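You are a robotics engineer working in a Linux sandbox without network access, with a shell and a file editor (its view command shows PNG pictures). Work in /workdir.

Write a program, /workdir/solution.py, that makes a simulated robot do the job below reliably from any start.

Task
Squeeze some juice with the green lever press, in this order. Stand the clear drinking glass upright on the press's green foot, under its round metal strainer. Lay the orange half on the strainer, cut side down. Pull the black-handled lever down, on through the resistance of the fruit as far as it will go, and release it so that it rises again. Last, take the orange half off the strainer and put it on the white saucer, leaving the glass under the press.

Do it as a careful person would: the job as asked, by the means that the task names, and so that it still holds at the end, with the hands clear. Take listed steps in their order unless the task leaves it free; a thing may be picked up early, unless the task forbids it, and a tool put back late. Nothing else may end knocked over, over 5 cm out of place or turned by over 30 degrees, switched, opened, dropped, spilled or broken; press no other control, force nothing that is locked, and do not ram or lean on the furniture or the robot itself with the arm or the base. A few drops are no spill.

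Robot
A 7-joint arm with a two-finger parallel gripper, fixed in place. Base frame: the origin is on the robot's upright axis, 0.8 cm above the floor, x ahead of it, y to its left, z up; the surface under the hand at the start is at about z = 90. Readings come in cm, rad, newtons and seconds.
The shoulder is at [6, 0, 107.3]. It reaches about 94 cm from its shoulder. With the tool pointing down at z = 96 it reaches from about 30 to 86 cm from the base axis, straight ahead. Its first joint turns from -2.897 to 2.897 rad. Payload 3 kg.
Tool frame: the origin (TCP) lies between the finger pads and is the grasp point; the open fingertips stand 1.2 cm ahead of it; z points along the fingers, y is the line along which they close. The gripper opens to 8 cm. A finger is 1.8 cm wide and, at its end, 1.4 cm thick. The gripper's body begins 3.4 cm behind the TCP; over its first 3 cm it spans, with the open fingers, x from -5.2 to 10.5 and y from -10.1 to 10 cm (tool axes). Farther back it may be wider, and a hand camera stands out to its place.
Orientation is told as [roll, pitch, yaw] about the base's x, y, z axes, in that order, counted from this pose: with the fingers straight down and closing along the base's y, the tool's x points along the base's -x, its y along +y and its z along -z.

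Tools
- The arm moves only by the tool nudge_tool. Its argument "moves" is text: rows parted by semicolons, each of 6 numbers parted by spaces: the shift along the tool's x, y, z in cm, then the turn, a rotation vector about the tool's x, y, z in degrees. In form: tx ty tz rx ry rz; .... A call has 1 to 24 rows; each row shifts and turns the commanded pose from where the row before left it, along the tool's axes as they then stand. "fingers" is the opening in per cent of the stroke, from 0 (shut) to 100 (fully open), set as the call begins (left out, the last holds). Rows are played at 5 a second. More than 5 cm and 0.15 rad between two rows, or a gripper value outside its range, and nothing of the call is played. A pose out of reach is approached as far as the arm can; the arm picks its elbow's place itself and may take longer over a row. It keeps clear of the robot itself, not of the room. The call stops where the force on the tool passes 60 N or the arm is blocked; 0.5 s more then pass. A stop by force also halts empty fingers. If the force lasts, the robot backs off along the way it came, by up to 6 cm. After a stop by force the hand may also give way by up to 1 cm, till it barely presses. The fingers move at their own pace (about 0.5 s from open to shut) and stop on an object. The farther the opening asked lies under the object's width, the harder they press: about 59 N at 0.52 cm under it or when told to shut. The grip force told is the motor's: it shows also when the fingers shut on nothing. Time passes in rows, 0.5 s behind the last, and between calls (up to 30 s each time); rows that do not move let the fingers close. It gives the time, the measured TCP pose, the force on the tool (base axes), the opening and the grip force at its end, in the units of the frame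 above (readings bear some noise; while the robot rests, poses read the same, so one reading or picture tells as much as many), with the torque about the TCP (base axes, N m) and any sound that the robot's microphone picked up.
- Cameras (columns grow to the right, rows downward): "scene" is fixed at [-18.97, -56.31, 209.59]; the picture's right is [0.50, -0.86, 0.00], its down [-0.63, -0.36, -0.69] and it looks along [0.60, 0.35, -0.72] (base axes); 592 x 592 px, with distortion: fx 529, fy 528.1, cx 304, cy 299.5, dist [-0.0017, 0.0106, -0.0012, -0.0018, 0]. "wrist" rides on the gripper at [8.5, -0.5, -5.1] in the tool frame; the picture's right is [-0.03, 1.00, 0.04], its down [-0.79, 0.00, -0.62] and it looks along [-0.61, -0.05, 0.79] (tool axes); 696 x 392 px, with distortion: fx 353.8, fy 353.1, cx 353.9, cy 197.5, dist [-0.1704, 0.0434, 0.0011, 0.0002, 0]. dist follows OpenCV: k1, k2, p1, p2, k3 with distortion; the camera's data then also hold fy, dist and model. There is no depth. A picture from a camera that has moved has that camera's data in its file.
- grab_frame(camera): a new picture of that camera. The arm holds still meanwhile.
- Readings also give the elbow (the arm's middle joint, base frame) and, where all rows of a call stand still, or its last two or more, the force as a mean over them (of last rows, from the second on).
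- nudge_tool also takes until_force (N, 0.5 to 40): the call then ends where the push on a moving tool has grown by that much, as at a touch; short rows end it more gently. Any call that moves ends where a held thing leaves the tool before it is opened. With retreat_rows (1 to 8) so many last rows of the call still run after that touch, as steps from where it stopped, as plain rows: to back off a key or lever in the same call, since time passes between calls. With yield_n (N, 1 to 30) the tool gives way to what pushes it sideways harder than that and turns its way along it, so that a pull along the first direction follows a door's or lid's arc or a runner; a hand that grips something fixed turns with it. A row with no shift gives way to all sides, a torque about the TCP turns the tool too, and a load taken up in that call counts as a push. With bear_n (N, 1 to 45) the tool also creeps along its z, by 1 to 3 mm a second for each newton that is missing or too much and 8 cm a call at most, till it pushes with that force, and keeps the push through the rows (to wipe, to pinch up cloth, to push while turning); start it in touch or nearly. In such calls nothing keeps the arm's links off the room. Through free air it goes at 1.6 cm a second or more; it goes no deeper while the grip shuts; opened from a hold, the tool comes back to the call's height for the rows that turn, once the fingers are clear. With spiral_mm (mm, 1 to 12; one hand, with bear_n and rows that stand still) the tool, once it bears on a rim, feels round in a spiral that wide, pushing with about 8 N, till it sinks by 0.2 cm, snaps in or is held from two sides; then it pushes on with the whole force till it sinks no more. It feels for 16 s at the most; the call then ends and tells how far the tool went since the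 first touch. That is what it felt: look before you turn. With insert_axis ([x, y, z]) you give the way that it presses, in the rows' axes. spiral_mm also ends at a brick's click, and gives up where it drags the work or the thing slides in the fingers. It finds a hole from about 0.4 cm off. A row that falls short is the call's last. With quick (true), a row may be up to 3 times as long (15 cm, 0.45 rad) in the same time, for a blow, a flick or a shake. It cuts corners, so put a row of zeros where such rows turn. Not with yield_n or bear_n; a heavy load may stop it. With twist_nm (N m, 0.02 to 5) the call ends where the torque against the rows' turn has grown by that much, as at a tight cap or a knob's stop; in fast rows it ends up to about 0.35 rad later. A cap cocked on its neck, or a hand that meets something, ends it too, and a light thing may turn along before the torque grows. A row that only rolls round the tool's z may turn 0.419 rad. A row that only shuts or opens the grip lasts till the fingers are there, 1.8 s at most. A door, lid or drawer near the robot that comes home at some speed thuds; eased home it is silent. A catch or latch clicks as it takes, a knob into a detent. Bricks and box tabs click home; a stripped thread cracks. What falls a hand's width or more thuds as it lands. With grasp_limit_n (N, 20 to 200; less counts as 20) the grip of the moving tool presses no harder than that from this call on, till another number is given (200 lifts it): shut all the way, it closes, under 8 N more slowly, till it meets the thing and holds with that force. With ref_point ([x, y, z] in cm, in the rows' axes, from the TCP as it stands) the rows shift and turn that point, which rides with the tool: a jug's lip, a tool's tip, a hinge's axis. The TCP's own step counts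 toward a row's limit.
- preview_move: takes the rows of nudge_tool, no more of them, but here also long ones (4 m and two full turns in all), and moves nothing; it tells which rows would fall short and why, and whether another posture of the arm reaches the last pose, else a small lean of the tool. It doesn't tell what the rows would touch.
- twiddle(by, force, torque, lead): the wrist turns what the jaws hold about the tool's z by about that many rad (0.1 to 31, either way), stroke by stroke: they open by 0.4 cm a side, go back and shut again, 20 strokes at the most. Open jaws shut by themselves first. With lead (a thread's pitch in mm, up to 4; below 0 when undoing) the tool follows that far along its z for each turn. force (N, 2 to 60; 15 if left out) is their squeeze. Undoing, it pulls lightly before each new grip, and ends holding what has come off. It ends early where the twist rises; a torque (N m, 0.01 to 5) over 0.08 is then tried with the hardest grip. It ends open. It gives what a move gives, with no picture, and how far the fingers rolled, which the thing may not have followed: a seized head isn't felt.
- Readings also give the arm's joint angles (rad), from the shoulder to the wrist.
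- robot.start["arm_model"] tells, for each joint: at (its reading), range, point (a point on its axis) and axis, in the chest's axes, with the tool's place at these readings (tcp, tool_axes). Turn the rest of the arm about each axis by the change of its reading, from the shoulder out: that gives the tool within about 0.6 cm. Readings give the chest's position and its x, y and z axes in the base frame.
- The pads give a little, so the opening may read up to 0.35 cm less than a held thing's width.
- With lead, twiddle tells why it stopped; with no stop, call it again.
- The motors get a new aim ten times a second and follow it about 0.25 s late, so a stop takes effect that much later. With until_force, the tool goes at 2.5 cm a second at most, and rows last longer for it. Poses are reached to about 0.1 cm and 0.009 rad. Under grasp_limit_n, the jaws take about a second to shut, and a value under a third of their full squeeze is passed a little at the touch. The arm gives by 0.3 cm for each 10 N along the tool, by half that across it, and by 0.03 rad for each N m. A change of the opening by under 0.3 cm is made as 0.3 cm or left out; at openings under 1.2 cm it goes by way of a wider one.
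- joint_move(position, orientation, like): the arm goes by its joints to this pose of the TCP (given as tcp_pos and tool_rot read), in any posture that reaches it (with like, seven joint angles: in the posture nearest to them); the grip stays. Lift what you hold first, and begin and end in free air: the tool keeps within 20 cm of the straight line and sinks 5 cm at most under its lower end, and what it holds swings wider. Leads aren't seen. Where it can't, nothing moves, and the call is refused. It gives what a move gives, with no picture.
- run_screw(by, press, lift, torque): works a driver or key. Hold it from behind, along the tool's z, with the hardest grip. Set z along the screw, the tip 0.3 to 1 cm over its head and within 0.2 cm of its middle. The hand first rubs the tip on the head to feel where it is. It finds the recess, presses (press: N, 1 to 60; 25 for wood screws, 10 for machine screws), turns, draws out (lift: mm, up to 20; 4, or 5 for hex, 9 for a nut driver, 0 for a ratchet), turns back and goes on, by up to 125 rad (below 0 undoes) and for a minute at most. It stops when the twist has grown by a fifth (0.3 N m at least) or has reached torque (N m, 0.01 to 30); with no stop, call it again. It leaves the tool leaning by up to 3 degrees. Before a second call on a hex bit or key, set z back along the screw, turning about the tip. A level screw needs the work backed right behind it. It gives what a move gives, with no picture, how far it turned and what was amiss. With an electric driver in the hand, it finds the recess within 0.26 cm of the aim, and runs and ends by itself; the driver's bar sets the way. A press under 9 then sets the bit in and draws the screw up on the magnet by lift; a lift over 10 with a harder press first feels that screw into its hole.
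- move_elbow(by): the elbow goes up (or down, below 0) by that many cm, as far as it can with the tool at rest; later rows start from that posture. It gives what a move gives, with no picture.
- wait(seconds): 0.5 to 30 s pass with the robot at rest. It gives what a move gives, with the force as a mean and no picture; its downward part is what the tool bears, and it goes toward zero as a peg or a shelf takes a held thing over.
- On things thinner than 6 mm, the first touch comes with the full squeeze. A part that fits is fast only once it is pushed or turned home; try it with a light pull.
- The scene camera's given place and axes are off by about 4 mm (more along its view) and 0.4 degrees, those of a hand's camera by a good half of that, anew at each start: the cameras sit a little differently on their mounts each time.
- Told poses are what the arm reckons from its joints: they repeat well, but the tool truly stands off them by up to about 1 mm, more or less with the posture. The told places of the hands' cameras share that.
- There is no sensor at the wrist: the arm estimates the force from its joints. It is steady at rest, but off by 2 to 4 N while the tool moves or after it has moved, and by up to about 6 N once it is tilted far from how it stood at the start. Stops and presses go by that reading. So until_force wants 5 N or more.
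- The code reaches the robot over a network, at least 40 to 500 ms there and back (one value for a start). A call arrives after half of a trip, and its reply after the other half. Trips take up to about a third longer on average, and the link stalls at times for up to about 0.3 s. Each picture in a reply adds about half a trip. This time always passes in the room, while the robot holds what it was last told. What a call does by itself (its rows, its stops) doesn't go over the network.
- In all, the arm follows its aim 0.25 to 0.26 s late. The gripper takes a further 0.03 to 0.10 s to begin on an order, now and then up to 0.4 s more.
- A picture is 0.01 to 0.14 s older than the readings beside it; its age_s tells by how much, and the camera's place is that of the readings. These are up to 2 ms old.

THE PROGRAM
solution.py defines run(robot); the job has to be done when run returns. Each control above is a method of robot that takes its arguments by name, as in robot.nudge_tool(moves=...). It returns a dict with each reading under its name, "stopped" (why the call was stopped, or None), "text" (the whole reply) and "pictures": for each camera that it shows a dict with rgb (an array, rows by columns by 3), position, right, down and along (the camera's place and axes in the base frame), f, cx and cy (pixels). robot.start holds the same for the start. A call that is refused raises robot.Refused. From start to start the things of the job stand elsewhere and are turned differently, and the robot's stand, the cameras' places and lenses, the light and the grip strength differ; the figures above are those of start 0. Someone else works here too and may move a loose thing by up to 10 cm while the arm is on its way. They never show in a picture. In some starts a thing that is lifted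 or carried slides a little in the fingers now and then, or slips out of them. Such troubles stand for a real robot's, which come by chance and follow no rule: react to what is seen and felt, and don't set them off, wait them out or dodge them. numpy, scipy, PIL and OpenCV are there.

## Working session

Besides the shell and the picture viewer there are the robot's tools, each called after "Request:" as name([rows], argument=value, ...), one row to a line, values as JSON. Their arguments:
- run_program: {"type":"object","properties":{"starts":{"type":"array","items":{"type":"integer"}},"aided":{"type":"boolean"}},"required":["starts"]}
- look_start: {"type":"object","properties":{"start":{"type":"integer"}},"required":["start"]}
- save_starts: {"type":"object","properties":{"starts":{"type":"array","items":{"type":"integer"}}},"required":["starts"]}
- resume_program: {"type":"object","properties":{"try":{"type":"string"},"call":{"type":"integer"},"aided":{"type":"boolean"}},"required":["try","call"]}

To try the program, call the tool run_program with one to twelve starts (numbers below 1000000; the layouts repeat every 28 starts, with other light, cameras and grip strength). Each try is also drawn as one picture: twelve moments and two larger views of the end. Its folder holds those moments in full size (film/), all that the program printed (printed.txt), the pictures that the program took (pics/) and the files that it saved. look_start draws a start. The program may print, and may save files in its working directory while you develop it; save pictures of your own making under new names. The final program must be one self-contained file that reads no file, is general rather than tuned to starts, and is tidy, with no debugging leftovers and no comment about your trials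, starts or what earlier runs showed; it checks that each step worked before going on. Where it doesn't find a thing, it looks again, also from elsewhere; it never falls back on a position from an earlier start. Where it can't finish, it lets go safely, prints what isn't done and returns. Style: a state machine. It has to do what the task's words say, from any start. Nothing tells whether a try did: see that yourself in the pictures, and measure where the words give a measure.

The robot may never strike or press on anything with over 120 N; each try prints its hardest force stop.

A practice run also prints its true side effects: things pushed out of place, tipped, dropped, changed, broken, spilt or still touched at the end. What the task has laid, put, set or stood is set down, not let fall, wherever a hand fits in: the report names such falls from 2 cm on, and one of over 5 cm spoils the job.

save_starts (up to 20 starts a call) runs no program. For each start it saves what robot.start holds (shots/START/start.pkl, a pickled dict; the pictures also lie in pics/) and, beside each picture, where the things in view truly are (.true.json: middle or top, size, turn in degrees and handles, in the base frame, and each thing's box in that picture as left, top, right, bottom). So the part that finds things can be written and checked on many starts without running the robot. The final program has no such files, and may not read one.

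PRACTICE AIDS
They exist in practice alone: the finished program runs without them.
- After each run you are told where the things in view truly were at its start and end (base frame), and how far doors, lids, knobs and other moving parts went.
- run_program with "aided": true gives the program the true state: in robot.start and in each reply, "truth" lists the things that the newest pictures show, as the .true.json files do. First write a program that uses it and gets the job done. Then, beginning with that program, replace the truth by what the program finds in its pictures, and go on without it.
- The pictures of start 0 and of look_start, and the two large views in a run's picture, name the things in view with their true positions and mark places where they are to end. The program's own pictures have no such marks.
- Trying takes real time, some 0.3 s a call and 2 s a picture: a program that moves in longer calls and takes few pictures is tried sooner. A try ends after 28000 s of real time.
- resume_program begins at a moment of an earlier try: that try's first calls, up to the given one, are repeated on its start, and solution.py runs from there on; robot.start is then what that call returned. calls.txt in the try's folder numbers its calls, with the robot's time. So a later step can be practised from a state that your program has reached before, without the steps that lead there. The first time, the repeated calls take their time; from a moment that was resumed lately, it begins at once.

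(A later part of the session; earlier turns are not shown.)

View /workdir/runs/031_start127/film.png

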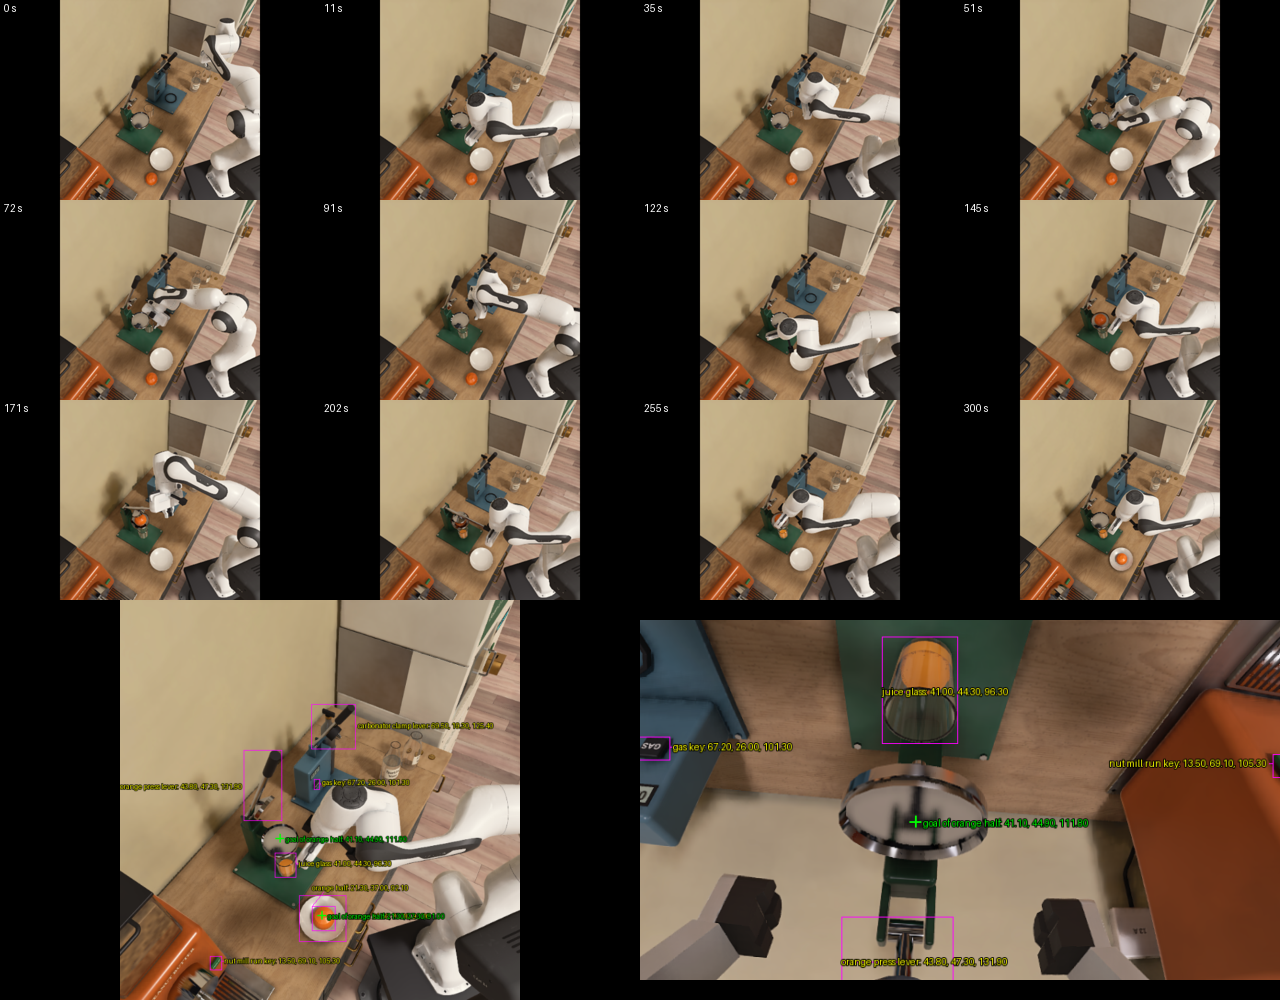

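```bash
cd /workdir && python3 dev/digest.py runs/031_start127 | cut -c1-900; cat src/10_kin.py src/20_space.py src/30_arm.py
```

```text
031_start127 PULL_LEVER   STOP nudge_tool 191.7 stopped in row 2: the force on the tool passed its limit at 60 N (the  | PULL_LEVER   STOP nudge_tool 203.0 stopped in row 2: the force on the tool passed its limit at 60 N (the  | pull F [ 1. -3. 52.] angle 64.2
# ---------------------------------------------------------------- kinematics

def turn_about(axis, angle):
    """Rotation matrices about the x (0), y (1) or z (2) axis."""
    angle = np.asarray(angle, float)
    i, j = (axis + 1) % 3, (axis + 2) % 3
    m = np.zeros(angle.shape + (3, 3))
    m[..., axis, axis] = 1
    m[..., i, i] = m[..., j, j] = np.cos(angle)
    m[..., j, i] = np.sin(angle)
    m[..., i, j] = -np.sin(angle)
    return m


def wrap(angle):
    return (angle + np.pi) % (2 * np.pi) - np.pi


def link_frames(q):
    """Origins (n, 7, 3) and axes (n, 7, 3, 3) of the links; the last is the tool."""
    q = np.atleast_2d(q)
    axes = [turn_about(2, q[:, 0])]
    for joint in range(1, 7):
        axes.append(axes[-1] @ turn_about(2 - joint % 2, q[:, joint]))
    shoulder = np.broadcast_to(SHOULDER, (len(q), 3))
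    elbow = shoulder + axes[2] @ UPPER_ARM
    wrist = elbow + axes[3] @ FOREARM
    tcp = wrist + axes[5] @ WRIST_TO_TCP
    return np.stack([shoulder] * 3 + [elbow, wrist, wrist, tcp], 1), np.stack(axes, 1)


def postures(point, axes, q7):
    """Joint angles (4, n, 7) that reach a base-frame pose for given last joints; NaN where none."""
    link6 = axes @ turn_about(2, -q7)
    v = np.einsum("nji,j->ni", link6, SHOULDER - point) + WRIST_TO_TCP
    a, b = np.linalg.norm(UPPER_ARM), np.linalg.norm(FOREARM)
    found = []
    with np.errstate(invalid="ignore", divide="ignore"):
        q4 = (np.arccos(((v * v).sum(1) - a * a - b * b) / (2 * a * b))
              + np.arcsin(UPPER_ARM[0] / a) - np.arcsin(FOREARM[0] / b))
        u = -(turn_about(1, -q4) @ UPPER_ARM + FOREARM)
        for side in (1, -1):
            across = side * np.sqrt(u[:, 0] ** 2 - v[:, 1] ** 2)
            q6 = np.arctan2(across, u[:, 2]) - np.arctan2(v[:, 0], v[:, 2])
            q5 = np.arctan2(0, u[:, 0]) - np.arctan2(v[:, 1], across)
            m = link6 @ turn_about(1, -q6) @ turn_about(2, -q5) @ turn_about(1, -q4)
            for lean in (1, -1):
                q1 = np.arctan2(lean * m[:, 1, 2], lean * m[:, 0, 2])
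                q2 = lean * np.arccos(np.clip(m[:, 2, 2], -1, 1))
                q3 = np.arctan2(lean * m[:, 2, 1], -lean * m[:, 2, 0])
                found.append(np.stack([q1, q2, q3, q4, wrap(q5), wrap(q6), q7], 1))
    return np.array(found)


def tool_pose(point, heading, tilt):
    """The tool with its fingers closing level, tilted from straight down towards a heading."""
    return Pose(np.asarray(point, float), turn_about(2, heading) @ turn_about(1, -tilt) @ TOOL_DOWN)


def ahead(heading):
    return np.array([np.cos(heading), np.sin(heading), 0.0])


def shifted(pose, shift):
    return Pose(pose.point + shift, pose.axes)


def compose(frame, pose):
    """A pose given in a frame, told in that frame's parent."""
    return Pose(frame.point + pose.point @ frame.axes.T, frame.axes @ pose.axes)


def relative(frame, pose):
    """A pose given in a frame's parent, told in that frame."""
    return Pose((pose.point - frame.point) @ frame.axes, frame.axes.T @ pose.axes)


def between(start, end, step, turn_step):
    """Evenly spaced poses after start up to end; both may hold a batch of poses."""
    shift = end.point - start.point
    turn = Rotation.from_matrix(np.swapaxes(start.axes, -1, -2) @ end.axes).as_rotvec()
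    count = int(np.ceil(max(np.linalg.norm(shift, axis=-1).max() / step,
                            np.linalg.norm(turn, axis=-1).max() / turn_step, 1)))
    return [Pose(start.point + shift * part, start.axes @ Rotation.from_rotvec(turn * part).as_matrix())
            for part in np.arange(1, count + 1) / count]


def follow(q, target):
    """Postures after the least joint motion to nearby base-frame poses, and their misses."""
    for _ in range(3):
        origins, axes = link_frames(q)
        turn = Rotation.from_matrix(target.axes @ np.swapaxes(axes[:, 6], 1, 2)).as_rotvec()
        error = np.hstack([target.point - origins[:, 6], 30 * turn])
        hinges = np.stack([axes[:, joint, :, 2 - joint % 2] for joint in range(7)], 1)
        rates = np.concatenate([np.cross(hinges, origins[:, 6:] - origins), 30 * hinges], 2)
        weights = np.linalg.solve(np.swapaxes(rates, 1, 2) @ rates + np.eye(6), error[..., None])
        q = q + (rates @ weights)[..., 0]
    return q, np.linalg.norm(error, axis=1)


# ---------------------------------------------------------------- free space and planning

def ball_row(link, start, end, count, radius):
    return [(link, *centre, radius) for centre in np.linspace(start, end, count)]


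# Balls (link, x, y, z, radius) that cover the robot; those of the arm include a margin.
ARM_BALLS = np.array(
    ball_row(2, (0, 0, 12), (3, 0, 26), 3, 7.5) + ball_row(3, (0, -4.5, 0), (0, 4.5, 0), 2, 8.5)
    + ball_row(4, (0, 0, -32), (0, 0, -22), 3, 7.5))
HAND_BALLS = np.array(
    ball_row(4, (0, 4, -18), (0, 4, -18), 1, 6.2) + ball_row(4, (0, 7.5, -13), (0, 8.5, -5), 3, 4.7)
    + ball_row(4, (0, 0, 0), (0, 7.5, 0), 3, 6.3) + ball_row(5, (-4.4, 0, -1), (-4.4, 0, -1), 1, 6.2)
    + ball_row(6, (0, 0, -17), (0, 0, -25), 3, 5.4) + ball_row(6, (0, 0, -11), (0, 0, -14), 2, 4.5)
    + ball_row(6, (-1.8, -7, -12), (1.8, -7, -12), 2, 2.6)
    + ball_row(6, (0, -7.4, -8.6), (0, 7.4, -8.6), 5, 3.1)
    + ball_row(6, (0, -8, -5.3), (0, 8, -5.3), 7, 2.4)
    + ball_row(6, (-4.2, -0.6, -4.5), (-4.2, 0.6, -4.5), 2, 1.2)
    + ball_row(6, (-4.2, -0.6, -6.5), (-4.2, 0.6, -6.5), 2, 1.2)
    + ball_row(6, (4.5, 0, -8), (7, 0, -7), 2, 1.0)
    + ball_row(6, (0, -5.4, -2.2), (0, 5.4, -2.2), 2, 1.4)
    + ball_row(6, (0, -4.7, 0.3), (0, 4.7, 0.3), 2, 1.0))

# Rods (start, end, radius) of the robot's own column and camera mast, in the base frame.
OWN_COLUMN = [((3, 0, 70), (3, 0, 80), 11.0), ((6, 0, 80), (6, 0, 107), 7.5)]
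OWN_MAST = [((-16, 18, 70), (-16, 18, 150), 3.5), ((-12, 13, 155), (-12, 24, 155), 9.0)]

# Boxes (x range, y range, z range) of the press, and keep-out zones of the counter's fittings.
FIXED_BOXES = np.array([
    [(FOOT_FRONT, FOOT_BACK), (-FOOT_SIDE, FOOT_SIDE), (-9, FOOT_TOP)],
    [(7.8, 13.5), (-2.7, 2.7), (0, 29.5)],  # column
    [(-31.5, 40), (-150, 150), (-90, 0)],  # counter
    [(-36, 40), (-150, 150), (-90, -5)],  # drawers
    [(28, 60), (-150, 150), (0, 150)],  # wall
    [(-45, 40), (-150, -92), (-90, 150)],  # cabinet
    [(-20, 21), (31.2, 57), (-9, 3)],  # nut mill: tray
    [(-5.2, 21), (33.2, 56), (0, 37)],  # body
    [(-4.5, 19), (34.5, 54), (0, 57)],  # hopper
    [(-15.5, 0), (38, 50), (11, 31)],  # nozzle
    [(-31, 30), (48, 150), (0, 12)],  # jars
    [(-18, 30), (60, 150), (0, 66)],  # tanks
    [(-31, 30), (85, 150), (0, 28)],  # bottles
    [(-10.5, 16), (-51.5, -26), (-9, 2.2)],  # carbonator: foot
    [(5.5, 16), (-51.5, -27.5), (0, 23)],  # body
    [(6.5, 16), (-51.5, -34.5), (0, 35)],  # gas bottle
    [(-27, -8), (-85, -55), (0, 22)],  # bottles
], float)
# Joint moves also keep out of the layer in which loose things may stand.
TRAVEL_BOXES = np.vstack([FIXED_BOXES, [[(-31.5, 40), (-150, 150), (0, 10)]]])
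FIXED_RODS = [((11.2, -38, 24), (-2.2, -38, 47), 2.5), ((3, -38, 32), (5, -38, 34), 4.5)]
STRAINER_DISCS = [Thing(low * UP, radius, STRAINER_TOP - low) for low, radius in
                  ((15.7, 0.8), (17.8, 2.0), (18.5, 3.2), (19.2, 4.4), (20.0, 5.8))]


def lever_point(angle, radius):
    """The point of the lever's axis at a radius, with the lever pulled down by an angle."""
    slope = LEVER_TRAVEL - angle
    return PIVOT + np.multiply.outer(radius, [-np.cos(slope), 0.0, np.sin(slope)])


RAISED_LEVER = [(PIVOT, lever_point(0, HANDLE_END - 0.5), 1.6),
                ((2.7, -1.6, 39.2), (2.7, 1.6, 39.2), 1.6), ((3.8, -3, 36.4), (3.8, 3, 36.4), 1.6),
                ((4.9, -1.6, 33.4), (4.9, 1.6, 33.4), 1.6)]


def rod_distance(points, start, end, radius):
    start = np.asarray(start, np.float32)
    span = np.asarray(end, np.float32) - start
    offset = points - start
    part = np.clip((offset * span).sum(-1) / (span * span).sum(-1), 0, 1)
    return np.linalg.norm(offset - part[..., None] * span, axis=-1) - radius


def outside_distance(*overhangs):
    """Signed distance to a solid, from how far a point overhangs it along square directions."""
    outer = np.sqrt(sum(np.maximum(overhang, 0) ** 2 for overhang in overhangs))
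    return outer + np.minimum(np.maximum.reduce(overhangs), 0)


# Poses of the tool to pass in straight lines, and the posture q to begin them in.
Route = namedtuple("Route", "poses cost detail q", defaults=(0.0, None, None))


class Space:
    """What stands around the robot, and ways through it."""

    def __init__(self, limits, camera_mount):
        self.site = Pose(np.zeros(3), np.eye(3))
        self.limits = np.asarray(limits)
        self.things = {}
        camera = (6, *(camera_mount.point - 1.25 * camera_mount.axes[:, 2]), 1.9)
        self.balls = np.vstack([ARM_BALLS, HAND_BALLS, camera])
        self.random = np.random.default_rng(0)

    def ground(self, point):
        """The height of the surface that would bear a thing at a point, or None where there is none."""
        x, y, z = point
        if z > STRAINER_TOP - 1:
            return STRAINER_TOP if np.hypot(x, y) < STRAINER_RADIUS else None
        if FOOT_FRONT - 1.3 < x < FOOT_BACK + 1.3 and abs(y) < FOOT_SIDE + 1.3:
            return FOOT_TOP
        if ((FIXED_BOXES[..., 0] < [x, y, 1]) & (FIXED_BOXES[..., 1] > [x, y, 1])).all(1).any():
            return None
        return 0.0

    def ball_gaps(self, q, touching=(), load=(), boxes=FIXED_BOXES):
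        """The gap round each ball at each posture, with load (balls in the tool frame) in the hand."""
        balls = np.vstack([self.balls] + [(6, *ball) for ball in load])
        origins, axes = link_frames(q)
        centres = np.concatenate(
            [origins[:, link, None] + balls[balls[:, 0] == link, 1:4] @ np.swapaxes(axes[:, link], 1, 2)
             for link in range(2, 7)], 1).astype(np.float32)
        local = ((centres - self.site.point) @ self.site.axes).astype(np.float32)
        x, y, z = np.ascontiguousarray(np.moveaxis(local, -1, 0))
        gaps = [outside_distance(*(abs(v - float(low + high) / 2) - float(high - low) / 2
                                   for v, (low, high) in zip((x, y, z), box))) for box in boxes]
        discs = STRAINER_DISCS + [Thing(thing.base, thing.radius + 0.5, thing.height + 0.2)
                                  for name, thing in self.things.items() if name not in touching]
        gaps += [outside_distance(np.hypot(x - base[0], y - base[1]) - radius,
                                  abs(z - base[2] - height / 2) - height / 2)
                 for base, radius, height in discs]
        gaps += [rod_distance(local, *rod)
                 for rod in FIXED_RODS + ([] if "lever" in touching else RAISED_LEVER)]
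        gaps += [rod_distance(centres, *rod) for rod in OWN_MAST]
        room = np.minimum.reduce(gaps)

        shoulder, side, upper = origins[:, :1], axes[:, 1, None, :, 1], axes[:, 2, None, :, 2]
        own = OWN_COLUMN + [(shoulder - 6.5 * side, shoulder + 6.5 * side, 7.0),
                            (shoulder, shoulder + 18 * upper, 6.5)]
        hand = slice(len(ARM_BALLS) + 1, None)
        for rod in own:
            room[:, hand] = np.minimum(room[:, hand], rod_distance(centres[:, hand], *rod))
        return room - balls[:, 4]

    def clearance(self, q, touching=(), load=(), boxes=FIXED_BOXES):
        return self.ball_gaps(q, touching, load, boxes).min(1)

    def way_out(self, q, pose, doubt):
        """The straight shift that best frees the arm, if the room may stand off by doubt."""
        ways = np.array([way for way in product((-2, -1, 0, 1), (-2, -1, 0, 1, 2), (0, 1, 2)) if any(way)], float)
        ways /= np.linalg.norm(ways, axis=1, keepdims=True)
        errors = doubt * np.vstack([np.zeros(3), np.eye(3), -np.eye(3)])
        q = np.tile(q, (len(ways) * len(errors), 1))
        crowding, trouble = [], 0
        for length in np.arange(0, 15.1, 1.5):
            points = (pose.point + length * ways[:, None] + errors).reshape(-1, 3)
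            q, miss = follow(q, compose(self.site, Pose(points, pose.axes)))
            crowding.append(np.log(np.exp(-self.ball_gaps(q) / 1.5).sum(1)).reshape(len(ways), -1))
            trouble += ((miss > 0.5) | (self.slack(q) < 0.03)).reshape(len(ways), -1).mean(1)
        change = np.array(crowding[1:]) - crowding[0]
        return 15 * ways[(np.exp(change).mean((0, 2)) + trouble).argmin()]

    def slack(self, q):
        """How far each posture is from a joint's end, a stretched elbow or a folded wrist."""
        ends = np.minimum(q - self.limits[:, 0], self.limits[:, 1] - q).min(-1)
        return np.minimum.reduce([ends, q[..., 3] - 0.6, 2.4 - q[..., 5]])

    def strain(self, q, gap):
        """A cost that grows near obstacles and joint ends."""
        return 3 / (np.maximum(gap, 0) + 0.5) + 0.15 / (np.maximum(self.slack(q), 0) + 0.02)

    def entries(self, routes, near, weight=0.3):
        """Each route in several well spread postures, at a cost that grows with the way from a posture."""
        found = []
        for route in routes:
            q = postures(*compose(self.site, route.poses[0]), np.arange(*self.limits[6], 0.03)).reshape(-1, 7)
            q = q[np.isfinite(q).all(1)]
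            q = q[(self.slack(q) > 0.1) & (abs(q[:, 2]) < 2.2) & (abs(q[:, 1]) < 1.55)]
            while len(q):
                ways = np.linalg.norm(q - near, axis=1)
                found.append(route._replace(cost=route.cost + weight * ways.min(), q=q[ways.argmin()]))
                q = q[np.linalg.norm(q - found[-1].q, axis=1) > 0.5]
        return found

    def passable(self, routes, touching=(), load=(), loaded=slice(0), room=-np.inf):
        """The routes that begin with so much room and that the arm can follow, the best first.

        The things named in touching are no obstacles, and the load is in the hand on the loaded legs.
        """
        if not routes:
            return []
        points = np.array([[pose.point for pose in route.poses] for route in routes])
        axes = np.array([[pose.axes for pose in route.poses] for route in routes])
        cost, q = np.array([route.cost for route in routes], float), np.array([route.q for route in routes])
        alive = np.flatnonzero(self.clearance(q) > room)
        legs = range(points.shape[1] - 1)
        for leg in legs:
            members, worst = alive, np.zeros(len(routes))
            for pose in between(*(Pose(points[members, end], axes[members, end]) for end in (leg, leg + 1)), 2.5, 0.15):
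                rows = np.searchsorted(members, alive)
                moved, miss = follow(q[alive], compose(self.site, Pose(pose.point[rows], pose.axes[rows])))
                gap = self.clearance(moved, touching, load if leg in legs[loaded] else ())
                motion = np.linalg.norm(moved - q[alive], axis=1)
                cost[alive] += 0.3 * motion
                worst[alive] = np.maximum(worst[alive], self.strain(moved, gap))
                q[alive] = moved
                alive = alive[(gap > 0) & (miss < 0.1) & (motion < 0.5) & (self.slack(moved) > 0.06)]
                if not len(alive):
                    return []
            cost += 2 * worst / len(legs)
        return [routes[index] for index in alive[cost[alive].argsort()]]

    def joint_path(self, start, goal, load=()):
        """A short chain of postures from start to goal with free straight joint moves, or None."""
        def gaps(q):
            return np.array([self.clearance(q, (), load, boxes) for boxes in (FIXED_BOXES, TRAVEL_BOXES)])

        def free(q):
            wanted = (end_gaps[:, None] + widening * np.linalg.norm(q[:, None] - ends, axis=2)).min(2)
            hangs = link_frames(q)[1][:, 6, 2, 2] < (-0.75 if load else 1)
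            return hangs & (gaps(q) > np.minimum(wanted, 3.5)).all(0)

        ends = np.array([start, goal])
        end_gaps = gaps(ends) - 0.3
        for widening, spread in product((3.0, 0.8), (0.4, 0.8, 1.2)):
            parts = np.clip(self.random.uniform(-0.2, 1.2, (300, 1)), 0, 1)
            nodes = start + parts * (goal - start) + self.random.normal(0, np.linspace(0.05, spread, 300), (7, 300)).T
            nodes = np.vstack([ends, nodes[free(nodes) & (self.slack(nodes) > 0.15)]])
            lengths = np.linalg.norm(nodes[:, None] - nodes, axis=2)
            tested = np.zeros(lengths.shape, bool)
            for _ in range(250):
                onward = dijkstra(lengths ** 1.1, indices=1, return_predecessors=True)[1]
                if onward[0] < 0:
                    break
                chain = [0]
                while chain[-1] != 1:
                    chain.append(onward[chain[-1]])
                for a, b in zip(chain, chain[1:]):
                    if not tested[a, b]:
                        tested[a, b] = True
                        if not free(np.linspace(nodes[a], nodes[b], int(lengths[a, b] / 0.05) + 2)).all():
                            lengths[a, b] = lengths[b, a] = np.inf
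                if np.isfinite(lengths[chain[:-1], chain[1:]]).all():
                    return nodes[chain]
        return None


# ---------------------------------------------------------------- the arm

def reading_pose(reading):
    return Pose(np.array(reading["tcp_pos"], float),
                Rotation.from_euler("xyz", reading["tool_rot"]).as_matrix() @ TOOL_DOWN)


def picture_pose(picture):
    axes = np.column_stack([picture["right"], picture["down"], picture["along"]])
    return Pose(np.array(picture["position"], float), Rotation.from_matrix(axes).as_matrix())


class Arm:
    """The robot's controls, in the press frame."""

    def __init__(self, robot, space):
        self.robot, self.space = robot, space
        self.reading = robot.start
        self.aim = reading_pose(robot.start)

    @property
    def q(self):
        return np.array(self.reading["joint angles"])

    @property
    def pose(self):
        return relative(self.space.site, reading_pose(self.reading))

    @property
    def aimed_pose(self):
        return relative(self.space.site, self.aim)

    @property
    def force(self):
        return np.array(self.reading["ft_force"]) @ self.space.site.axes

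    @property
    def opening(self):
        return self.reading["gripper_width"]

    def glide(self, poses, step=3.0, **options):
        """Move through poses in straight lines; return why the arm stopped early, or None."""
        rows, last = [], self.aim
        for pose in poses:
            for target in between(last, compose(self.space.site, pose), step, min(0.1, 0.05 * step)):
                move = relative(last, target)
                row = [*move.point, *Rotation.from_matrix(move.axes).as_rotvec(degrees=True)]
                rows.append(" ".join(f"{value:.4f}" for value in row))
                last = target
        for first in range(0, len(rows), 24):
            self.reading = self.robot.nudge_tool(moves="; ".join(rows[first:first + 24]), **options)
            if self.reading["stopped"]:
                self.aim = reading_pose(self.reading)
                return self.reading["stopped"]
        self.aim = last
        return None

    def move(self, poses, step=3.0, **options):
        """Like glide, where a stop is a setback."""
        stopped = self.glide(poses, step, **options)
        if stopped:
            raise Setback(stopped)

    def creep(self, poses):
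        """Move slowly where things are near; meeting one is a setback."""
        self.move(poses, 1.5, until_force=11)

    def touch(self, pose):
        """Move very slowly towards a pose till something is met; tell whether it was."""
        self.rest()
        stopped = self.glide([pose], 0.25, until_force=6)
        return bool(stopped) and "force" in stopped

    def rest(self, rows=3, **options):
        self.reading = self.robot.nudge_tool(moves="; ".join(["0 0 0 0 0 0"] * rows), **options)
        if self.reading["stopped"]:
            self.aim = reading_pose(self.reading)

    def grip(self, force):
        self.rest(7, fingers=0, grasp_limit_n=force)

    def open(self, width=FULL_OPENING):
        self.rest(4, fingers=100 * width / FULL_OPENING, grasp_limit_n=200)

    def travel(self, goal, load=()):
        """Go to a posture by the joints, round whatever is in the way."""
        if abs(goal - self.q).max() < 0.03:
            return
        path = self.space.joint_path(self.q, goal, load)
        if path is None:
            raise Setback("no free way for the arm")
        for start, end in zip(path, path[1:]):
            stops = np.linspace(start, end, int(abs(end - start).max() / 0.6) + 2)
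            for last, q in zip(stops, stops[1:]):
                origins, axes = link_frames(np.linspace(last, q, 5)[1:])
                way = [Pose(*frame) for frame in zip(origins[:, 6], axes[:, 6])]
                try:
                    self.reading = self.robot.joint_move(
                        position=way[-1].point.tolist(), like=q.tolist(),
                        orientation=Rotation.from_matrix(way[-1].axes @ TOOL_DOWN).as_euler("xyz").tolist())
                except self.robot.Refused:
                    self.move([relative(self.space.site, pose) for pose in way])
                self.aim = reading_pose(self.reading) if self.reading["stopped"] else way[-1]
                if self.reading["stopped"]:
                    raise Setback(self.reading["stopped"])
```

```bash
cd /workdir && cat src/50_view.py src/60_eyes.py; cat dev/build.sh
```

```text
# ---------------------------------------------------------------- pictures

def circles(*profile):
    """Points on level circles, each given by its radius and height."""
    return np.array([radius * ahead(angle) + height * UP
                     for radius, height in profile for angle in np.arange(0, 360, 7.5) * DEG])


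def lattice(*ranges):
    return np.array(list(product(*ranges)), float)


FOOT_SHAPE = lattice(*(np.array([(FOOT_FRONT, FOOT_BACK), (-FOOT_SIDE, FOOT_SIDE), (0, FOOT_TOP)]) + [0.07, -0.07]))
COLUMN_SHAPE = lattice((8, 13), (-2.4, 2.4), (FOOT_TOP, 28))
STRAINER_SHAPE = circles((0.6, 15.7), (STRAINER_RADIUS, STRAINER_TOP - 0.8),
                         (STRAINER_RADIUS, STRAINER_TOP + STRAINER_RIM))
ORANGE_SHAPE = circles((ORANGE_RADIUS, 0.2), (3.55, 1.2), (2.9, 2.45), (1.2, ORANGE_HEIGHT))
FLESH_SHAPE = circles((FLESH_RADIUS, ORANGE_HEIGHT))
SAUCER_SHAPE = circles((SAUCER_RADIUS, SAUCER_HEIGHT))
FINGER_SHAPE = np.vstack([lattice((-1.1, 1.1), (-0.3, 1.8), [1.4]), lattice((-1.4, 1.4), (-0.3, 3.4), [-PALM_DEPTH])])

Trace = namedtuple("Trace", "points normals pixels")


class View:
    """A picture, with its camera's pose; hidden are convex shapes that block the sight."""

    def __init__(self, picture, pose, hidden=()):
        self.picture, self.pose = picture, pose
        rgb = cv2.GaussianBlur(np.float32(picture["rgb"]), (0, 0), 0.6)
        red, green, blue = np.moveaxis(np.log(rgb + 10), 2, 0)
        self.brightness = (red + green + blue) / 3
        self.greenness = 2 * green - red - blue
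        self.green_edge = (rgb[..., 1] - rgb[..., 0]) / rgb.mean()
        self.redness = red - green
        self.yellowness = red - blue
        self.paleness = blue - red / 2
        self.blocked = np.zeros_like(red)
        for shape in hidden:
            cv2.fillConvexPoly(self.blocked, cv2.convexHull(np.int32(self.project(shape))), np.nan)

    def project(self, points, pose=None):
        """Pixels of points; those behind the camera come out far outside the picture."""
        pose, lens = pose or self.pose, self.picture
        x, y, z = np.moveaxis((points - pose.point) @ pose.axes, -1, 0)
        z = np.maximum(z, 0.55 * np.hypot(x, y) + 1e-6)
        x, y = x / z, y / z
        k1, k2, p1, p2, k3 = lens["dist"]
        square = x * x + y * y
        gain = 1 + square * (k1 + square * (k2 + square * k3)) + 2 * (p1 * y + p2 * x)
        return np.stack([lens["f"] * (x * gain + p2 * square) + lens["cx"],
                         lens["fy"] * (y * gain + p1 * square) + lens["cy"]], -1)

    def sample(self, image, pixels):
        """An image's values at a table of pixels; NaN where they are out of sight."""
        return cv2.remap(image + self.blocked, np.float32(pixels), None, cv2.INTER_LINEAR, borderValue=np.nan)

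    def scale(self, point):
        """Pixels to a cm at a point."""
        return self.picture["f"] / np.linalg.norm(point - self.pose.point)

    def outline(self, shape, count):
        """Evenly spaced points on a convex shape's outline, and their outward normals in the picture."""
        rays = shape - self.pose.point
        rays = Rotation.align_vectors([UP], [rays.mean(0)])[0].apply(rays)
        corners = cv2.convexHull(np.float32(rays[:, :2] / rays[:, 2:]), returnPoints=False)[:, 0]
        loop = shape[np.append(corners, corners[0])]
        way = np.append(0, np.linalg.norm(np.diff(loop, axis=0), axis=1).cumsum())
        stations = (np.arange(count)[:, None] + [0.5, 0.51]) * way[-1] / count
        points = np.stack([np.interp(stations, way, column) for column in loop.T], -1)
        along = np.diff(self.project(points), axis=1)[:, 0]
        return points[:, 0], along[:, ::-1] * [1, -1] / (np.linalg.norm(along, axis=1, keepdims=True) + 1e-9)

    def trace(self, image, shape, reach, line=False, count=80):
        """Where a shape's outline shows, up to reach from its place, and how much of it is in sight.

        The outline is a drop of the image's values going outward, or else a dark line.
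        """
        points, normals = self.outline(shape, count)
        scale = self.scale(shape.mean(0))
        blur = max(1.0, 0.08 * scale)
        offsets = np.arange(-reach * scale - 3 * blur, reach * scale + 3 * blur, 0.25)
        pixels = self.project(points)[:, None] + offsets[:, None] * normals[:, None]
        profiles = self.sample(image, pixels)
        seen = np.isfinite(profiles).all(1)
        order = 2 if line else 1
        response = gaussian_filter1d(np.nan_to_num(profiles), 4 * blur, order=order) * (-4 * blur) ** order
        response[:, abs(offsets) > reach * scale] = 0
        found = seen & (response.max(1) > 0.02)
        return Trace(points[found], normals[found], pixels[found, response[found].argmax(1)]), seen.sum()

    def misses(self, trace, points=None, pose=None):
        """How many pixels outside the traced outline its points lie."""
        pixels = self.project(trace.points if points is None else points, pose)
        return ((pixels - trace.pixels) * trace.normals).sum(1)

    def fit(self, image, shape, base, reaches, line=False, leeway=(0.15, 0.005)):
        """Fit a shape that stands near base: its base, size factor, and the share of outline that fits.

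        The leeway tells how freely its height and its size factor may change.
        """
        def misses(guess):
            return self.misses(trace, base + guess[:3] + (1 + guess[3]) * spokes) / tolerance

        def errors(guess):
            miss = misses(guess)
            return np.append(miss / np.sqrt(1 + miss ** 2), guess[2:] / leeway)

        change, tolerance = np.zeros(4), 0.7 + 0.04 * self.scale(base + shape.mean(0))
        for reach in reaches:
            trace, seen = self.trace(image, base + change[:3] + (1 + change[3]) * shape, reach, line)
            if len(trace.points) < 20:
                return base, 1.0, 0.0
            spokes = (trace.points - base - change[:3]) / (1 + change[3])
            change = min((change + [*shift, 0, 0] for shift in reach * lattice(*[np.linspace(-1, 1, 13)] * 2)),
                         key=lambda guess: np.minimum(abs(misses(guess)), 3).sum())
            change = least_squares(errors, change, x_scale=[1, 1, 1, 0.2]).x
        return base + change[:3], 1 + change[3], (abs(misses(change)) < 1.5).sum() / max(seen, 50)

    def rings(self, image, area, height, radii, cell, line=False, count=3):
        """The likeliest level rings over an area at a height, as pairs of centre and radius."""
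        x, y = np.meshgrid(*(np.arange(low - radii[-1], high + radii[-1], cell) for low, high in area))
        points = np.stack([x, y, np.full_like(x, height)], -1)
        plan = self.sample(image, self.project(points))
        seen = cv2.erode(np.uint8(np.isfinite(plan)), np.ones((7, 7)))
        plan = np.nan_to_num(plan)
        if line:
            plan = cv2.morphologyEx(plan, cv2.MORPH_BLACKHAT, cv2.getStructuringElement(cv2.MORPH_ELLIPSE, (7, 7)))
            xx, xy, yy = (gaussian_filter(plan, 1.2, order) for order in ((0, 2), (1, 1), (2, 0)))
            directions = yy - xx - 2j * xy
        else:
            directions = -gaussian_filter(plan, 1.0, (0, 1)) - 1j * gaussian_filter(plan, 1.0, (1, 0))
        directions *= seen / (abs(directions) + 0.015)
        steps = np.arange(-int(radii[-1] / cell) - 2, int(radii[-1] / cell) + 3)
        offsets = steps + 1j * steps[:, None]
        scores = []
        for radius in radii:
            weights = np.exp(-(abs(offsets) - radius / cell) ** 2)
            kernel = weights / weights.sum() * np.exp(1j * np.angle(offsets) * (2 if line else 1))
            scores.append(sum(cv2.filter2D(part(directions), -1, part(kernel), borderType=cv2.BORDER_CONSTANT)
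                              for part in (np.real, np.imag)))
        score, size, found = np.max(scores, 0), np.argmax(scores, 0), []
        for _ in range(count):
            best = np.unravel_index(score.argmax(), score.shape)
            found.append((points[best], radii[size[best]]))
            score[np.hypot(x - x[best], y - y[best]) < radii[0]] = -1
        return found


def press_site(view):
    """The press frame, roughly, from the green parts in a view with a base-frame pose; or None."""
    green = np.clip((view.greenness - np.median(view.greenness) - 0.12) / 0.15, 0, 1) * (view.green_edge > 0.02)

    def overlap(site):
        drawing = np.zeros(green.shape, np.uint8)
        for shape, colour in ((FOOT_SHAPE, 1), (COLUMN_SHAPE, 1), (STRAINER_SHAPE[::4], 0)):
            pixels = view.project(site[:3] + shape @ turn_about(2, site[3]).T)
            cv2.fillConvexPoly(drawing, cv2.convexHull(np.int32(pixels + 0.5)), colour)
        around = cv2.dilate(drawing, np.ones((15, 15))) - drawing
        return cv2.mean(green, drawing)[0] - cv2.mean(green, around)[0]

    def climb(site):
        score = overlap(site)
        for step in (3.0, 1.5, 0.7, 0.3):
            while True:
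                trials = site + step * np.kron([[1], [-1]], [[1, 0, 0, 0], [0, 1, 0, 0], [0, 0, 0, 3 * DEG]])
                scores = [overlap(trial) for trial in trials]
                if max(scores) <= score:
                    break
                site, score = trials[np.argmax(scores)], max(scores)
        return score, site

    places = lattice(np.arange(-50, 110, 2.5), np.arange(-110, 110, 2.5), [COUNTER_LEVEL])
    patch = circles((4, FOOT_TOP), (7, FOOT_TOP), (10, FOOT_TOP))[::3]
    place = places[np.nansum(view.sample(green, view.project(places[:, None] + patch)), 1).argmax()]
    facing = np.arctan2(place[1], place[0])
    score, site = max((climb(np.append(place, facing + turn * DEG)) for turn in range(-75, 76, 30)),
                      key=lambda result: result[0])
    return Pose(site[:3], turn_about(2, site[3])) if score > 0.55 else None


# ---------------------------------------------------------------- finding things

COUNTER_AREA = ((-31, 24), (-55, 34))
STRAINER_AREA = ((-6, 4), (-6, 6))

# How a thing shows: in which image, its shape, and the level ring that it is searched by. A small ring
# is easily mistaken in one view, so it needs the support of a second one.
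Model = namedtuple("Model", "image shape ring_radius ring_height cell line reaches support")
ONE_VIEW, TWO_VIEWS = 0.25, 0.55
DOME_MODEL = Model("redness", ORANGE_SHAPE, ORANGE_RADIUS, 1.2, 0.4, False, (1.5, 0.4), ONE_VIEW)
FLESH_MODEL = Model("yellowness", FLESH_SHAPE, FLESH_RADIUS, ORANGE_HEIGHT, 0.2, False, (0.6, 0.3), TWO_VIEWS)
SAUCER_MODEL = Model("paleness", SAUCER_SHAPE, SAUCER_RADIUS, SAUCER_HEIGHT, 0.25, False, (0.8, 0.4), ONE_VIEW)


class Eyes:
    """Finds the press and the loose things with the hand camera."""

    def __init__(self, robot, arm):
        self.robot, self.arm, self.space = robot, arm, arm.space
        self.mount_error = np.zeros(6)
        self.foot_traces, self.rings = [], []
        self.sizes = {"orange": (ORANGE_RADIUS, ORANGE_HEIGHT), "saucer": (SAUCER_RADIUS, SAUCER_HEIGHT)}
        self.models = {"orange": DOME_MODEL, "saucer": SAUCER_MODEL}

    @staticmethod
    def camera_pose(picture, site, mount_error):
        correction = Pose(mount_error[:3], Rotation.from_rotvec(mount_error[3:]).as_matrix())
        return relative(site, compose(picture_pose(picture), correction))

    def look(self, hidden=()):
        """A new view of the hand camera, with shapes besides the fingers that block it."""
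        picture = self.robot.grab_frame(camera="wrist")["pictures"]["wrist"]
        tool, finger = self.arm.pose, FINGER_SHAPE + [0, self.arm.opening / 2, 0]
        fingers = [tool.point + finger * [1, side, 1] @ tool.axes.T for side in (1, -1)]
        return View(picture, self.camera_pose(picture, self.space.site, self.mount_error), [*fingers, *hidden])

    def register(self, view):
        """Fit the press frame and the camera's mounting to the foot's outline in this and earlier views."""
        def site_of(guess):
            return Pose(guess[:3], turn_about(2, guess[3]))

        def misses(guess, seen_in, trace):
            return seen_in.misses(trace, pose=self.camera_pose(seen_in.picture, site_of(guess), guess[4:]))

        def errors(guess, softness):
            miss = np.concatenate([misses(guess, *pair) for pair in self.foot_traces + [(view, trace)]])
            return np.concatenate([0.5 * miss / np.sqrt(1 + (miss / softness) ** 2),
                                   [guess[2] - COUNTER_LEVEL], guess[4:7] / 0.2, guess[7:] / 0.004])

        site = self.space.site
        fit = np.array([*site.point, np.arctan2(site.axes[1, 0], site.axes[0, 0]), *self.mount_error])
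        for reach in (1.2, 0.5) if self.foot_traces else (5.0, 2.5, 1.2, 0.5):
            trace, _ = view.trace(view.green_edge, FOOT_SHAPE, reach, count=120)
            fit = least_squares(errors, fit, x_scale="jac", args=(reach * reach * 6,)).x
            view.pose = self.camera_pose(view.picture, site_of(fit), fit[4:])
        fits = (abs(misses(fit, view, trace)) < 1.5).sum() > 50
        if fits:
            self.space.site, self.mount_error = site_of(fit), fit[4:]
            self.foot_traces.append((view, trace))
        for each in [view] + [pair[0] for pair in self.foot_traces]:
            each.pose = self.camera_pose(each.picture, self.space.site, self.mount_error)
        return fits

    def measure_glass(self, view):
        """Add a view's dark rings to those seen before; the rim is at the height where most of them agree."""
        heights, eye, image = np.arange(8.5, 11.5, 0.02), view.pose.point, view.brightness
        for centre, radius in view.rings(image, COUNTER_AREA, heights.mean(), np.arange(2.7, 4.1, 0.1), 0.1, True):
            centre, factor, share = view.fit(image, circles((radius, 0)), centre, (0.4, 0.25), True, (0.01, 0.1))
            ground = self.space.ground(centre)
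            if share > 0.6 and ground is not None:
                reach = (eye[2] - ground - heights[:, None]) / (eye[2] - centre[2])
                self.rings.append((eye, eye * [1, 1, 0] + reach * [*(centre - eye)[:2], radius * factor]))
        pairs = np.array([(first, second) for (here, first), (there, second) in combinations(self.rings, 2)
                          if np.linalg.norm(here - there) > 8]).reshape(-1, 2, len(heights), 3)
        agreement = np.maximum(1 - (((pairs[:, 0] - pairs[:, 1]) / [0.5, 0.5, 0.12]) ** 2).sum(2), 0)
        best = agreement.sum(0).argmax()
        if agreement[:, best].sum() > 0.4 and 0 < best < len(heights) - 1:
            radius, height = np.median(pairs[agreement[:, best] > 0, :, best, 2]), heights[best]
            rim = circles((radius, height))
            self.sizes["glass"] = radius + RIM_LINE_INSET, height
            self.models["glass"] = Model("brightness", rim, radius, height, 0.1, True, (0.5, 0.25), TWO_VIEWS)

    def sightings(self, name, model, view):
        """Places where a view shows a thing, each with the share of its outline that fits there."""
        image, eye, lift = getattr(view, model.image), view.pose.point, model.ring_height * UP
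        guesses = [self.space.things[name].base + lift] if name in self.space.things else []
        for area, level in [(COUNTER_AREA, FOOT_TOP / 2)] + [(STRAINER_AREA, STRAINER_TOP)] * (name == "orange"):
            if eye[2] > level + model.ring_height + 4:
                guesses += [centre for centre, _ in view.rings(
                    image, area, level + model.ring_height, model.ring_radius * np.array([0.94, 0.98, 1.02, 1.06]),
                    model.cell, model.line)]
        for centre in guesses:
            ground, ray = self.space.ground(centre), centre - eye
            if ground is not None and -ray[2] > 0.38 * np.linalg.norm(ray):
                base = eye + ray * (ground + lift[2] - eye[2]) / ray[2] - lift
                base, _, share = view.fit(image, model.shape, base, model.reaches, model.line)
                glass = self.space.things.get("glass")
                is_juice = name == "orange" and glass and np.linalg.norm(base - glass.base) < 6
                if share > 0.55 and not is_juice:
                    yield share, np.append(base[:2], ground)

    def consensus(self, name, model, views):
        """The most support that the views give to one place of a thing, and that place."""
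        def support(sighting):
            shares = [max((share for share, base in each if np.linalg.norm(base - sighting[1]) < 1.5), default=0.5)
                      for each in seen]
            return sum(shares) - 0.5 * len(seen), sighting[0]

        seen = [list(self.sightings(name, model, view)) for view in views]
        best = max((sighting for each in seen for sighting in each), key=support, default=None)
        return (support(best)[0], best[1]) if best else (0.0, None)

    def find(self, name, views):
        """Note where several views show a thing, and for the orange which side is up; tell whether they do."""
        if name not in self.models:
            return False
        models = (DOME_MODEL, FLESH_MODEL) if name == "orange" else (self.models[name],)
        support, base, model = max(((*self.consensus(name, model, views), model) for model in models),
                                   key=lambda found: found[0])
        if support >= model.support:
            self.models[name], self.space.things[name] = model, Thing(base, *self.sizes[name])
        return support >= model.support

    def track(self, name, view):
        """Note where a view shows a thing now; the farther from its last place, the better it has to fit."""
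        last = self.space.things[name].base
        score, base = max(((share - 0.08 * np.sqrt(np.linalg.norm(base - last)), base)
                           for share, base in self.sightings(name, self.models[name], view)),
                          key=lambda pair: pair[0], default=(0, None))
        if score > 0.5:
            self.space.things[name] = Thing(base, *self.sizes[name])
        return score > 0.5

    def sees_glass_walls(self):
        """Whether both sides of the glass show where they should, in a view from beside it."""
        view, glass = self.look(), self.space.things["glass"]
        ray = glass.base - view.pose.point
        heights = np.linspace(0.3, 0.9, 24)[:, None, None] * glass.height
        across = np.arange(-0.5, 0.51, 0.02)[:, None]
        radii = glass.radius * np.interp(heights, (0, glass.height), (GLASS_TAPER, 1)) + across
        shares = []
        for side in (1, -1):
            spoke = ahead(np.arctan2(-ray[1], -ray[0]) + side * np.arccos(glass.radius / np.hypot(*ray[:2])))
            band = view.sample(view.brightness, view.project(glass.base + radii * spoke + heights * UP))
            slopes = abs(gaussian_filter1d(band, 1.5, order=1))
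            shares.append(np.nan_to_num(gaussian_filter1d(slopes, 2) / 0.012).clip(0, 1).mean(0).max())
        return min(shares) > 0.75

    def sees_lever_up(self):
        """Whether the black handle shows at the top of its way."""
        view = self.look()
        handle = lever_point(0, np.linspace(HANDLE_START + 1, HANDLE_END - 2, 20))
        brightness = view.sample(view.brightness, view.project(handle)[None])
        return (brightness < np.median(view.brightness) - 0.7).mean() > 0.5

    def sees_juice(self, view):
        """Whether the bottom of the glass shows orange rather than the green of the foot."""
        bottom = self.space.things["glass"].base + circles((1.5, 1.5))
        return (view.sample(view.redness, view.project(bottom)[None]) > 0.15).mean() > 0.4
#!/bin/bash
cd /workdir
if [ "$1" = final ]; then cat src/*.py > solution.py; else cat src/*.py dev/spy.py > solution.py; echo "$1" >> solution.py; fi
python3 -m py_compile solution.py && wc -l solution.py
```

```bash
cd /workdir && cat dev/spy.py | head -120; grep -n -A45 "PULL_LEVER" runs/031_start127/*.txt | cut -c1-200 | head -70; ls runs/031_start127
```

```text
import pickle, sys, time, random
EXP={}
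class Spy:
    def __init__(s, robot):
        s.r=robot; s.start=robot.start; s.Refused=robot.Refused; s.T={}; s.log=[]; s.tag=''; s.note(robot.start,'start')
    def note(s,r,name):
        s.T.update({a['name']:a for a in r.get('truth') or []})
        s.log.append((name,s.tag,r))
        if r['stopped']: print('   STOP',name,r.get('time_s'),r['stopped'][:75],r.get('ft_force'))
        if r.get('heard'): print('   SOUND',r.get('time_s'),r['heard'])
    def sabotage(s,kw):
        rows=kw['moves'].split(';')
        if len(rows)<EXP['row']: EXP['row']-=len(rows); return s.r.nudge_tool(**kw)
        EXP['drop']=None; s.r.nudge_tool(**dict(kw,moves=';'.join(rows[:EXP['row']])))
        r=dict(s.r.nudge_tool(moves='0 0 0 0 0 0',fingers=100)); r['stopped']='stopped: the held thing left the tool (forced)'; return r
    def __getattr__(s,n):
        def f(**kw):
            try: r=s.sabotage(kw) if n=='nudge_tool' and EXP.get('drop')==s.tag and 'fingers' not in kw else getattr(s.r,n)(**kw)
            except s.Refused as e: print('   REFUSED',n,e); s.log.append((n,s.tag,{'refused':str(e)})); raise
            s.note(r,n); return r
        return f

def run(robot):
    np.set_printoptions(suppress=True,precision=2,linewidth=200)
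    robot=Spy(robot); out=sys.stdout; sys.stdout=open('out.txt','w',buffering=1)
    job=Job(robot)
    if isinstance(EXP.get('row'),list): EXP['row']=random.Random(str(robot.start['tcp_pos'])).choice(EXP['row'])
    if 'edge' in EXP:
        want=random.Random(str(robot.start['tcp_pos'])).choice(EXP['edge']); go=job.go; left=[1]
        def go2(poses,step=2.5):
            if left and job.hold and job.hold.name=='glass' and len(poses)>1:
                last=job.arm.pose
                for k,pose in enumerate(poses):
                    for p in between(last,pose,0.2,1):
                        b=gripped_base(job.hold.grip,p)
                        if outside_distance(abs(b[0]-2.5)-13,abs(b[1])-10)<want:
                            left.clear(); go(poses[:k]+[p],step); job.arm.open(); raise Setback(f'forced drop {want} from the edge')
                    last=pose
            go(poses,step)
        job.go=go2
    if EXP.get('until'): setattr(job,EXP['until'],lambda:State.GIVEN_UP)
    def true(name):
        T=robot.T.get(dict(glass='juice glass',orange='orange half',saucer='saucer')[name])
        if T: return (np.array(T['centre'])-(1.4 if name=='orange' else T['size'][2]/2)*UP-job.space.site.point)@job.space.site.axes
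    def wrap_state(n):
        f=getattr(job,n)
        def g():
            robot.tag=n; print(f"[{len(robot.log)}] {job.arm.reading['time_s']:.0f}s {n.upper()} tcp {job.arm.pose.point} h {heading_of(job.arm.pose)/DEG:.0f} w {job.arm.opening} F {job.arm.force.round(0)}"+(' angle %.1f'%(lever_angle(job.arm.pose)/DEG) if job.hook else '')); return f()
        setattr(job,n,g)
    for st in State:
        if hasattr(job,st.name.lower()): wrap_state(st.name.lower())
    def after(obj,n,say):
        f=getattr(obj,n)
        def g(*a,**k):
            r=f(*a,**k); print(f'   [{len(robot.log)-1}]',n,*say(r,*a)); return r
        setattr(obj,n,g)
    sg=job.eyes.sightings; last=[]
    def sightings(n,m,v):
        r=list(sg(n,m,v)); last.append(max([round(float(x[0]),2) for x in r],default=0)); return r
    job.eyes.sightings=sightings
    def found(r,n,*v):
        o=[n,list(last)]; last.clear()
        if r: o.append(job.things[n].base)
        if true(n) is not None: o+=['err',job.things[n].base-true(n)] if r else ['MISSED true',true(n)]
        return o
    after(job.eyes,'find',found); after(job.eyes,'track',found)
    after(job.eyes,'measure_glass',lambda r,v:[np.array(job.eyes.sizes.get('glass',0))*[2,1],robot.T.get('juice glass',{}).get('size'),'traces',len(job.eyes.foot_traces),'site',job.space.site.point+STRAINER_TOP*UP-robot.T.get('press strainer',{}).get('top',0),'mount',job.eyes.mount_error[:3]])
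    after(job.eyes,'sees_glass_walls',lambda r:[r,np.array(getattr(job.eyes,'dbg',0))])
    after(job.eyes,'sees_juice',lambda r,v:[r]); after(job.eyes,'sees_lever_up',lambda r:[r])
    after(job.arm,'touch',lambda r,p:[r,job.arm.pose.point-p.point,job.arm.force.round(0),*([true(job.hold.name),robot.T['juice glass']['tilt']] if job.hold and robot.T else [])])
    after(job,'grasp',lambda r,n,g,f:[n,'tilt %.0f'%(g.tilt/DEG),job.arm.opening,job.arm.reading['gripper_force'],true(n)])
    try: job.run()
    finally:
        pickle.dump(robot.log,open('log.pkl','wb')); sys.stdout=out
        print(''.join(l for l in open('out.txt') if l[0] not in ' [' and not l.startswith('DBG'))[-600:])
runs/031_start127/out.txt:39:[97] 165s PULL_LEVER tcp [-2.65  2.01 59.58] h -85 w 1.28 F [ 2. -3. -3.] angle 0.0
runs/031_start127/out.txt-40-   STOP nudge_tool 191.7 stopped in row 2: the force on the tool passed its limit at 60 N (the readi [1.9, 2.6, 36.0]
runs/031_start127/out.txt-41-   STOP nudge_tool 203.0 stopped in row 2: the force on the tool passed its limit at 60 N (the readi [0.8, -2.2, 35.7]
runs/031_start127/out.txt-42-[125] 223s RELEASE_LEVER tcp [-24.23  -0.63  27.8 ] h 0 w 1.28 F [ 1. -3. 52.] angle 64.2
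runs/031_start127/out.txt-43-   [129] sees_lever_up True
runs/031_start127/out.txt-44-[130] 238s INSPECT tcp [-1.8  -6.46 58.07] h -84 w 7.98 F [ 1. -0. -4.]
runs/031_start127/out.txt-45-   [136] track glass [1.0] [-0.55 -0.41  1.4 ]
runs/031_start127/out.txt-46-   [136] track orange [0.89] [-0.09 -0.26 21.5 ]
runs/031_start127/out.txt-47-   [136] sees_juice True
runs/031_start127/out.txt-48-[137] 247s TAKE_ORANGE tcp [-12.97  -0.05  33.05] h 0 w 7.98 F [ 0. -1.  1.]
runs/031_start127/out.txt-49-   [141] track orange [0.91] [-0.1  -0.28 21.5 ]
runs/031_start127/out.txt-50-   [143] track orange [0.93] [-0.16 -0.25 21.5 ]
runs/031_start127/out.txt-51-   [145] grasp orange tilt 23 6.05 23.8 None
runs/031_start127/out.txt-52-[146] 262s SERVE_ORANGE tcp [-0.18 -0.28 23.56] h -0 w 6.05 F [-1. -1.  0.]
runs/031_start127/out.txt-53-   [150] track saucer [0.92] [-19.52   6.84   0.  ]
runs/031_start127/out.txt-54-   [152] track saucer [0.92] [-19.53   6.9    0.  ]
runs/031_start127/out.txt-55-   STOP nudge_tool 281.5 stopped in row 13: the force on the tool changed by as much as was asked; t [1.3, -0.1, 2.7]
runs/031_start127/out.txt-56-   [155] touch True [ 0.01 -0.15  0.87] [ 1. -1.  3.]
runs/031_start127/out.txt-57-   [162] track saucer [0.87] [-19.43   6.89   0.  ]
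runs/031_start127/out.txt-58-   [162] track orange [1.0] [-19.67   7.     0.  ]
runs/031_start127/out.txt-59-[163] 292s INSPECT tcp [-18.41  -0.05  16.48] h 100 w 7.98 F [1. 0. 0.]
runs/031_start127/out.txt-60-   [168] track glass [1.0] [-0.53 -0.42  1.4 ]
runs/031_start127/out.txt-61-   [168] sees_juice True
runs/031_start127/out.txt-62-Done: the juice is in the glass under the press, and the orange half is on the saucer.
calls.txt
film
film.png
log.pkl
out.txt
pics
printed.txt
solution.py
```

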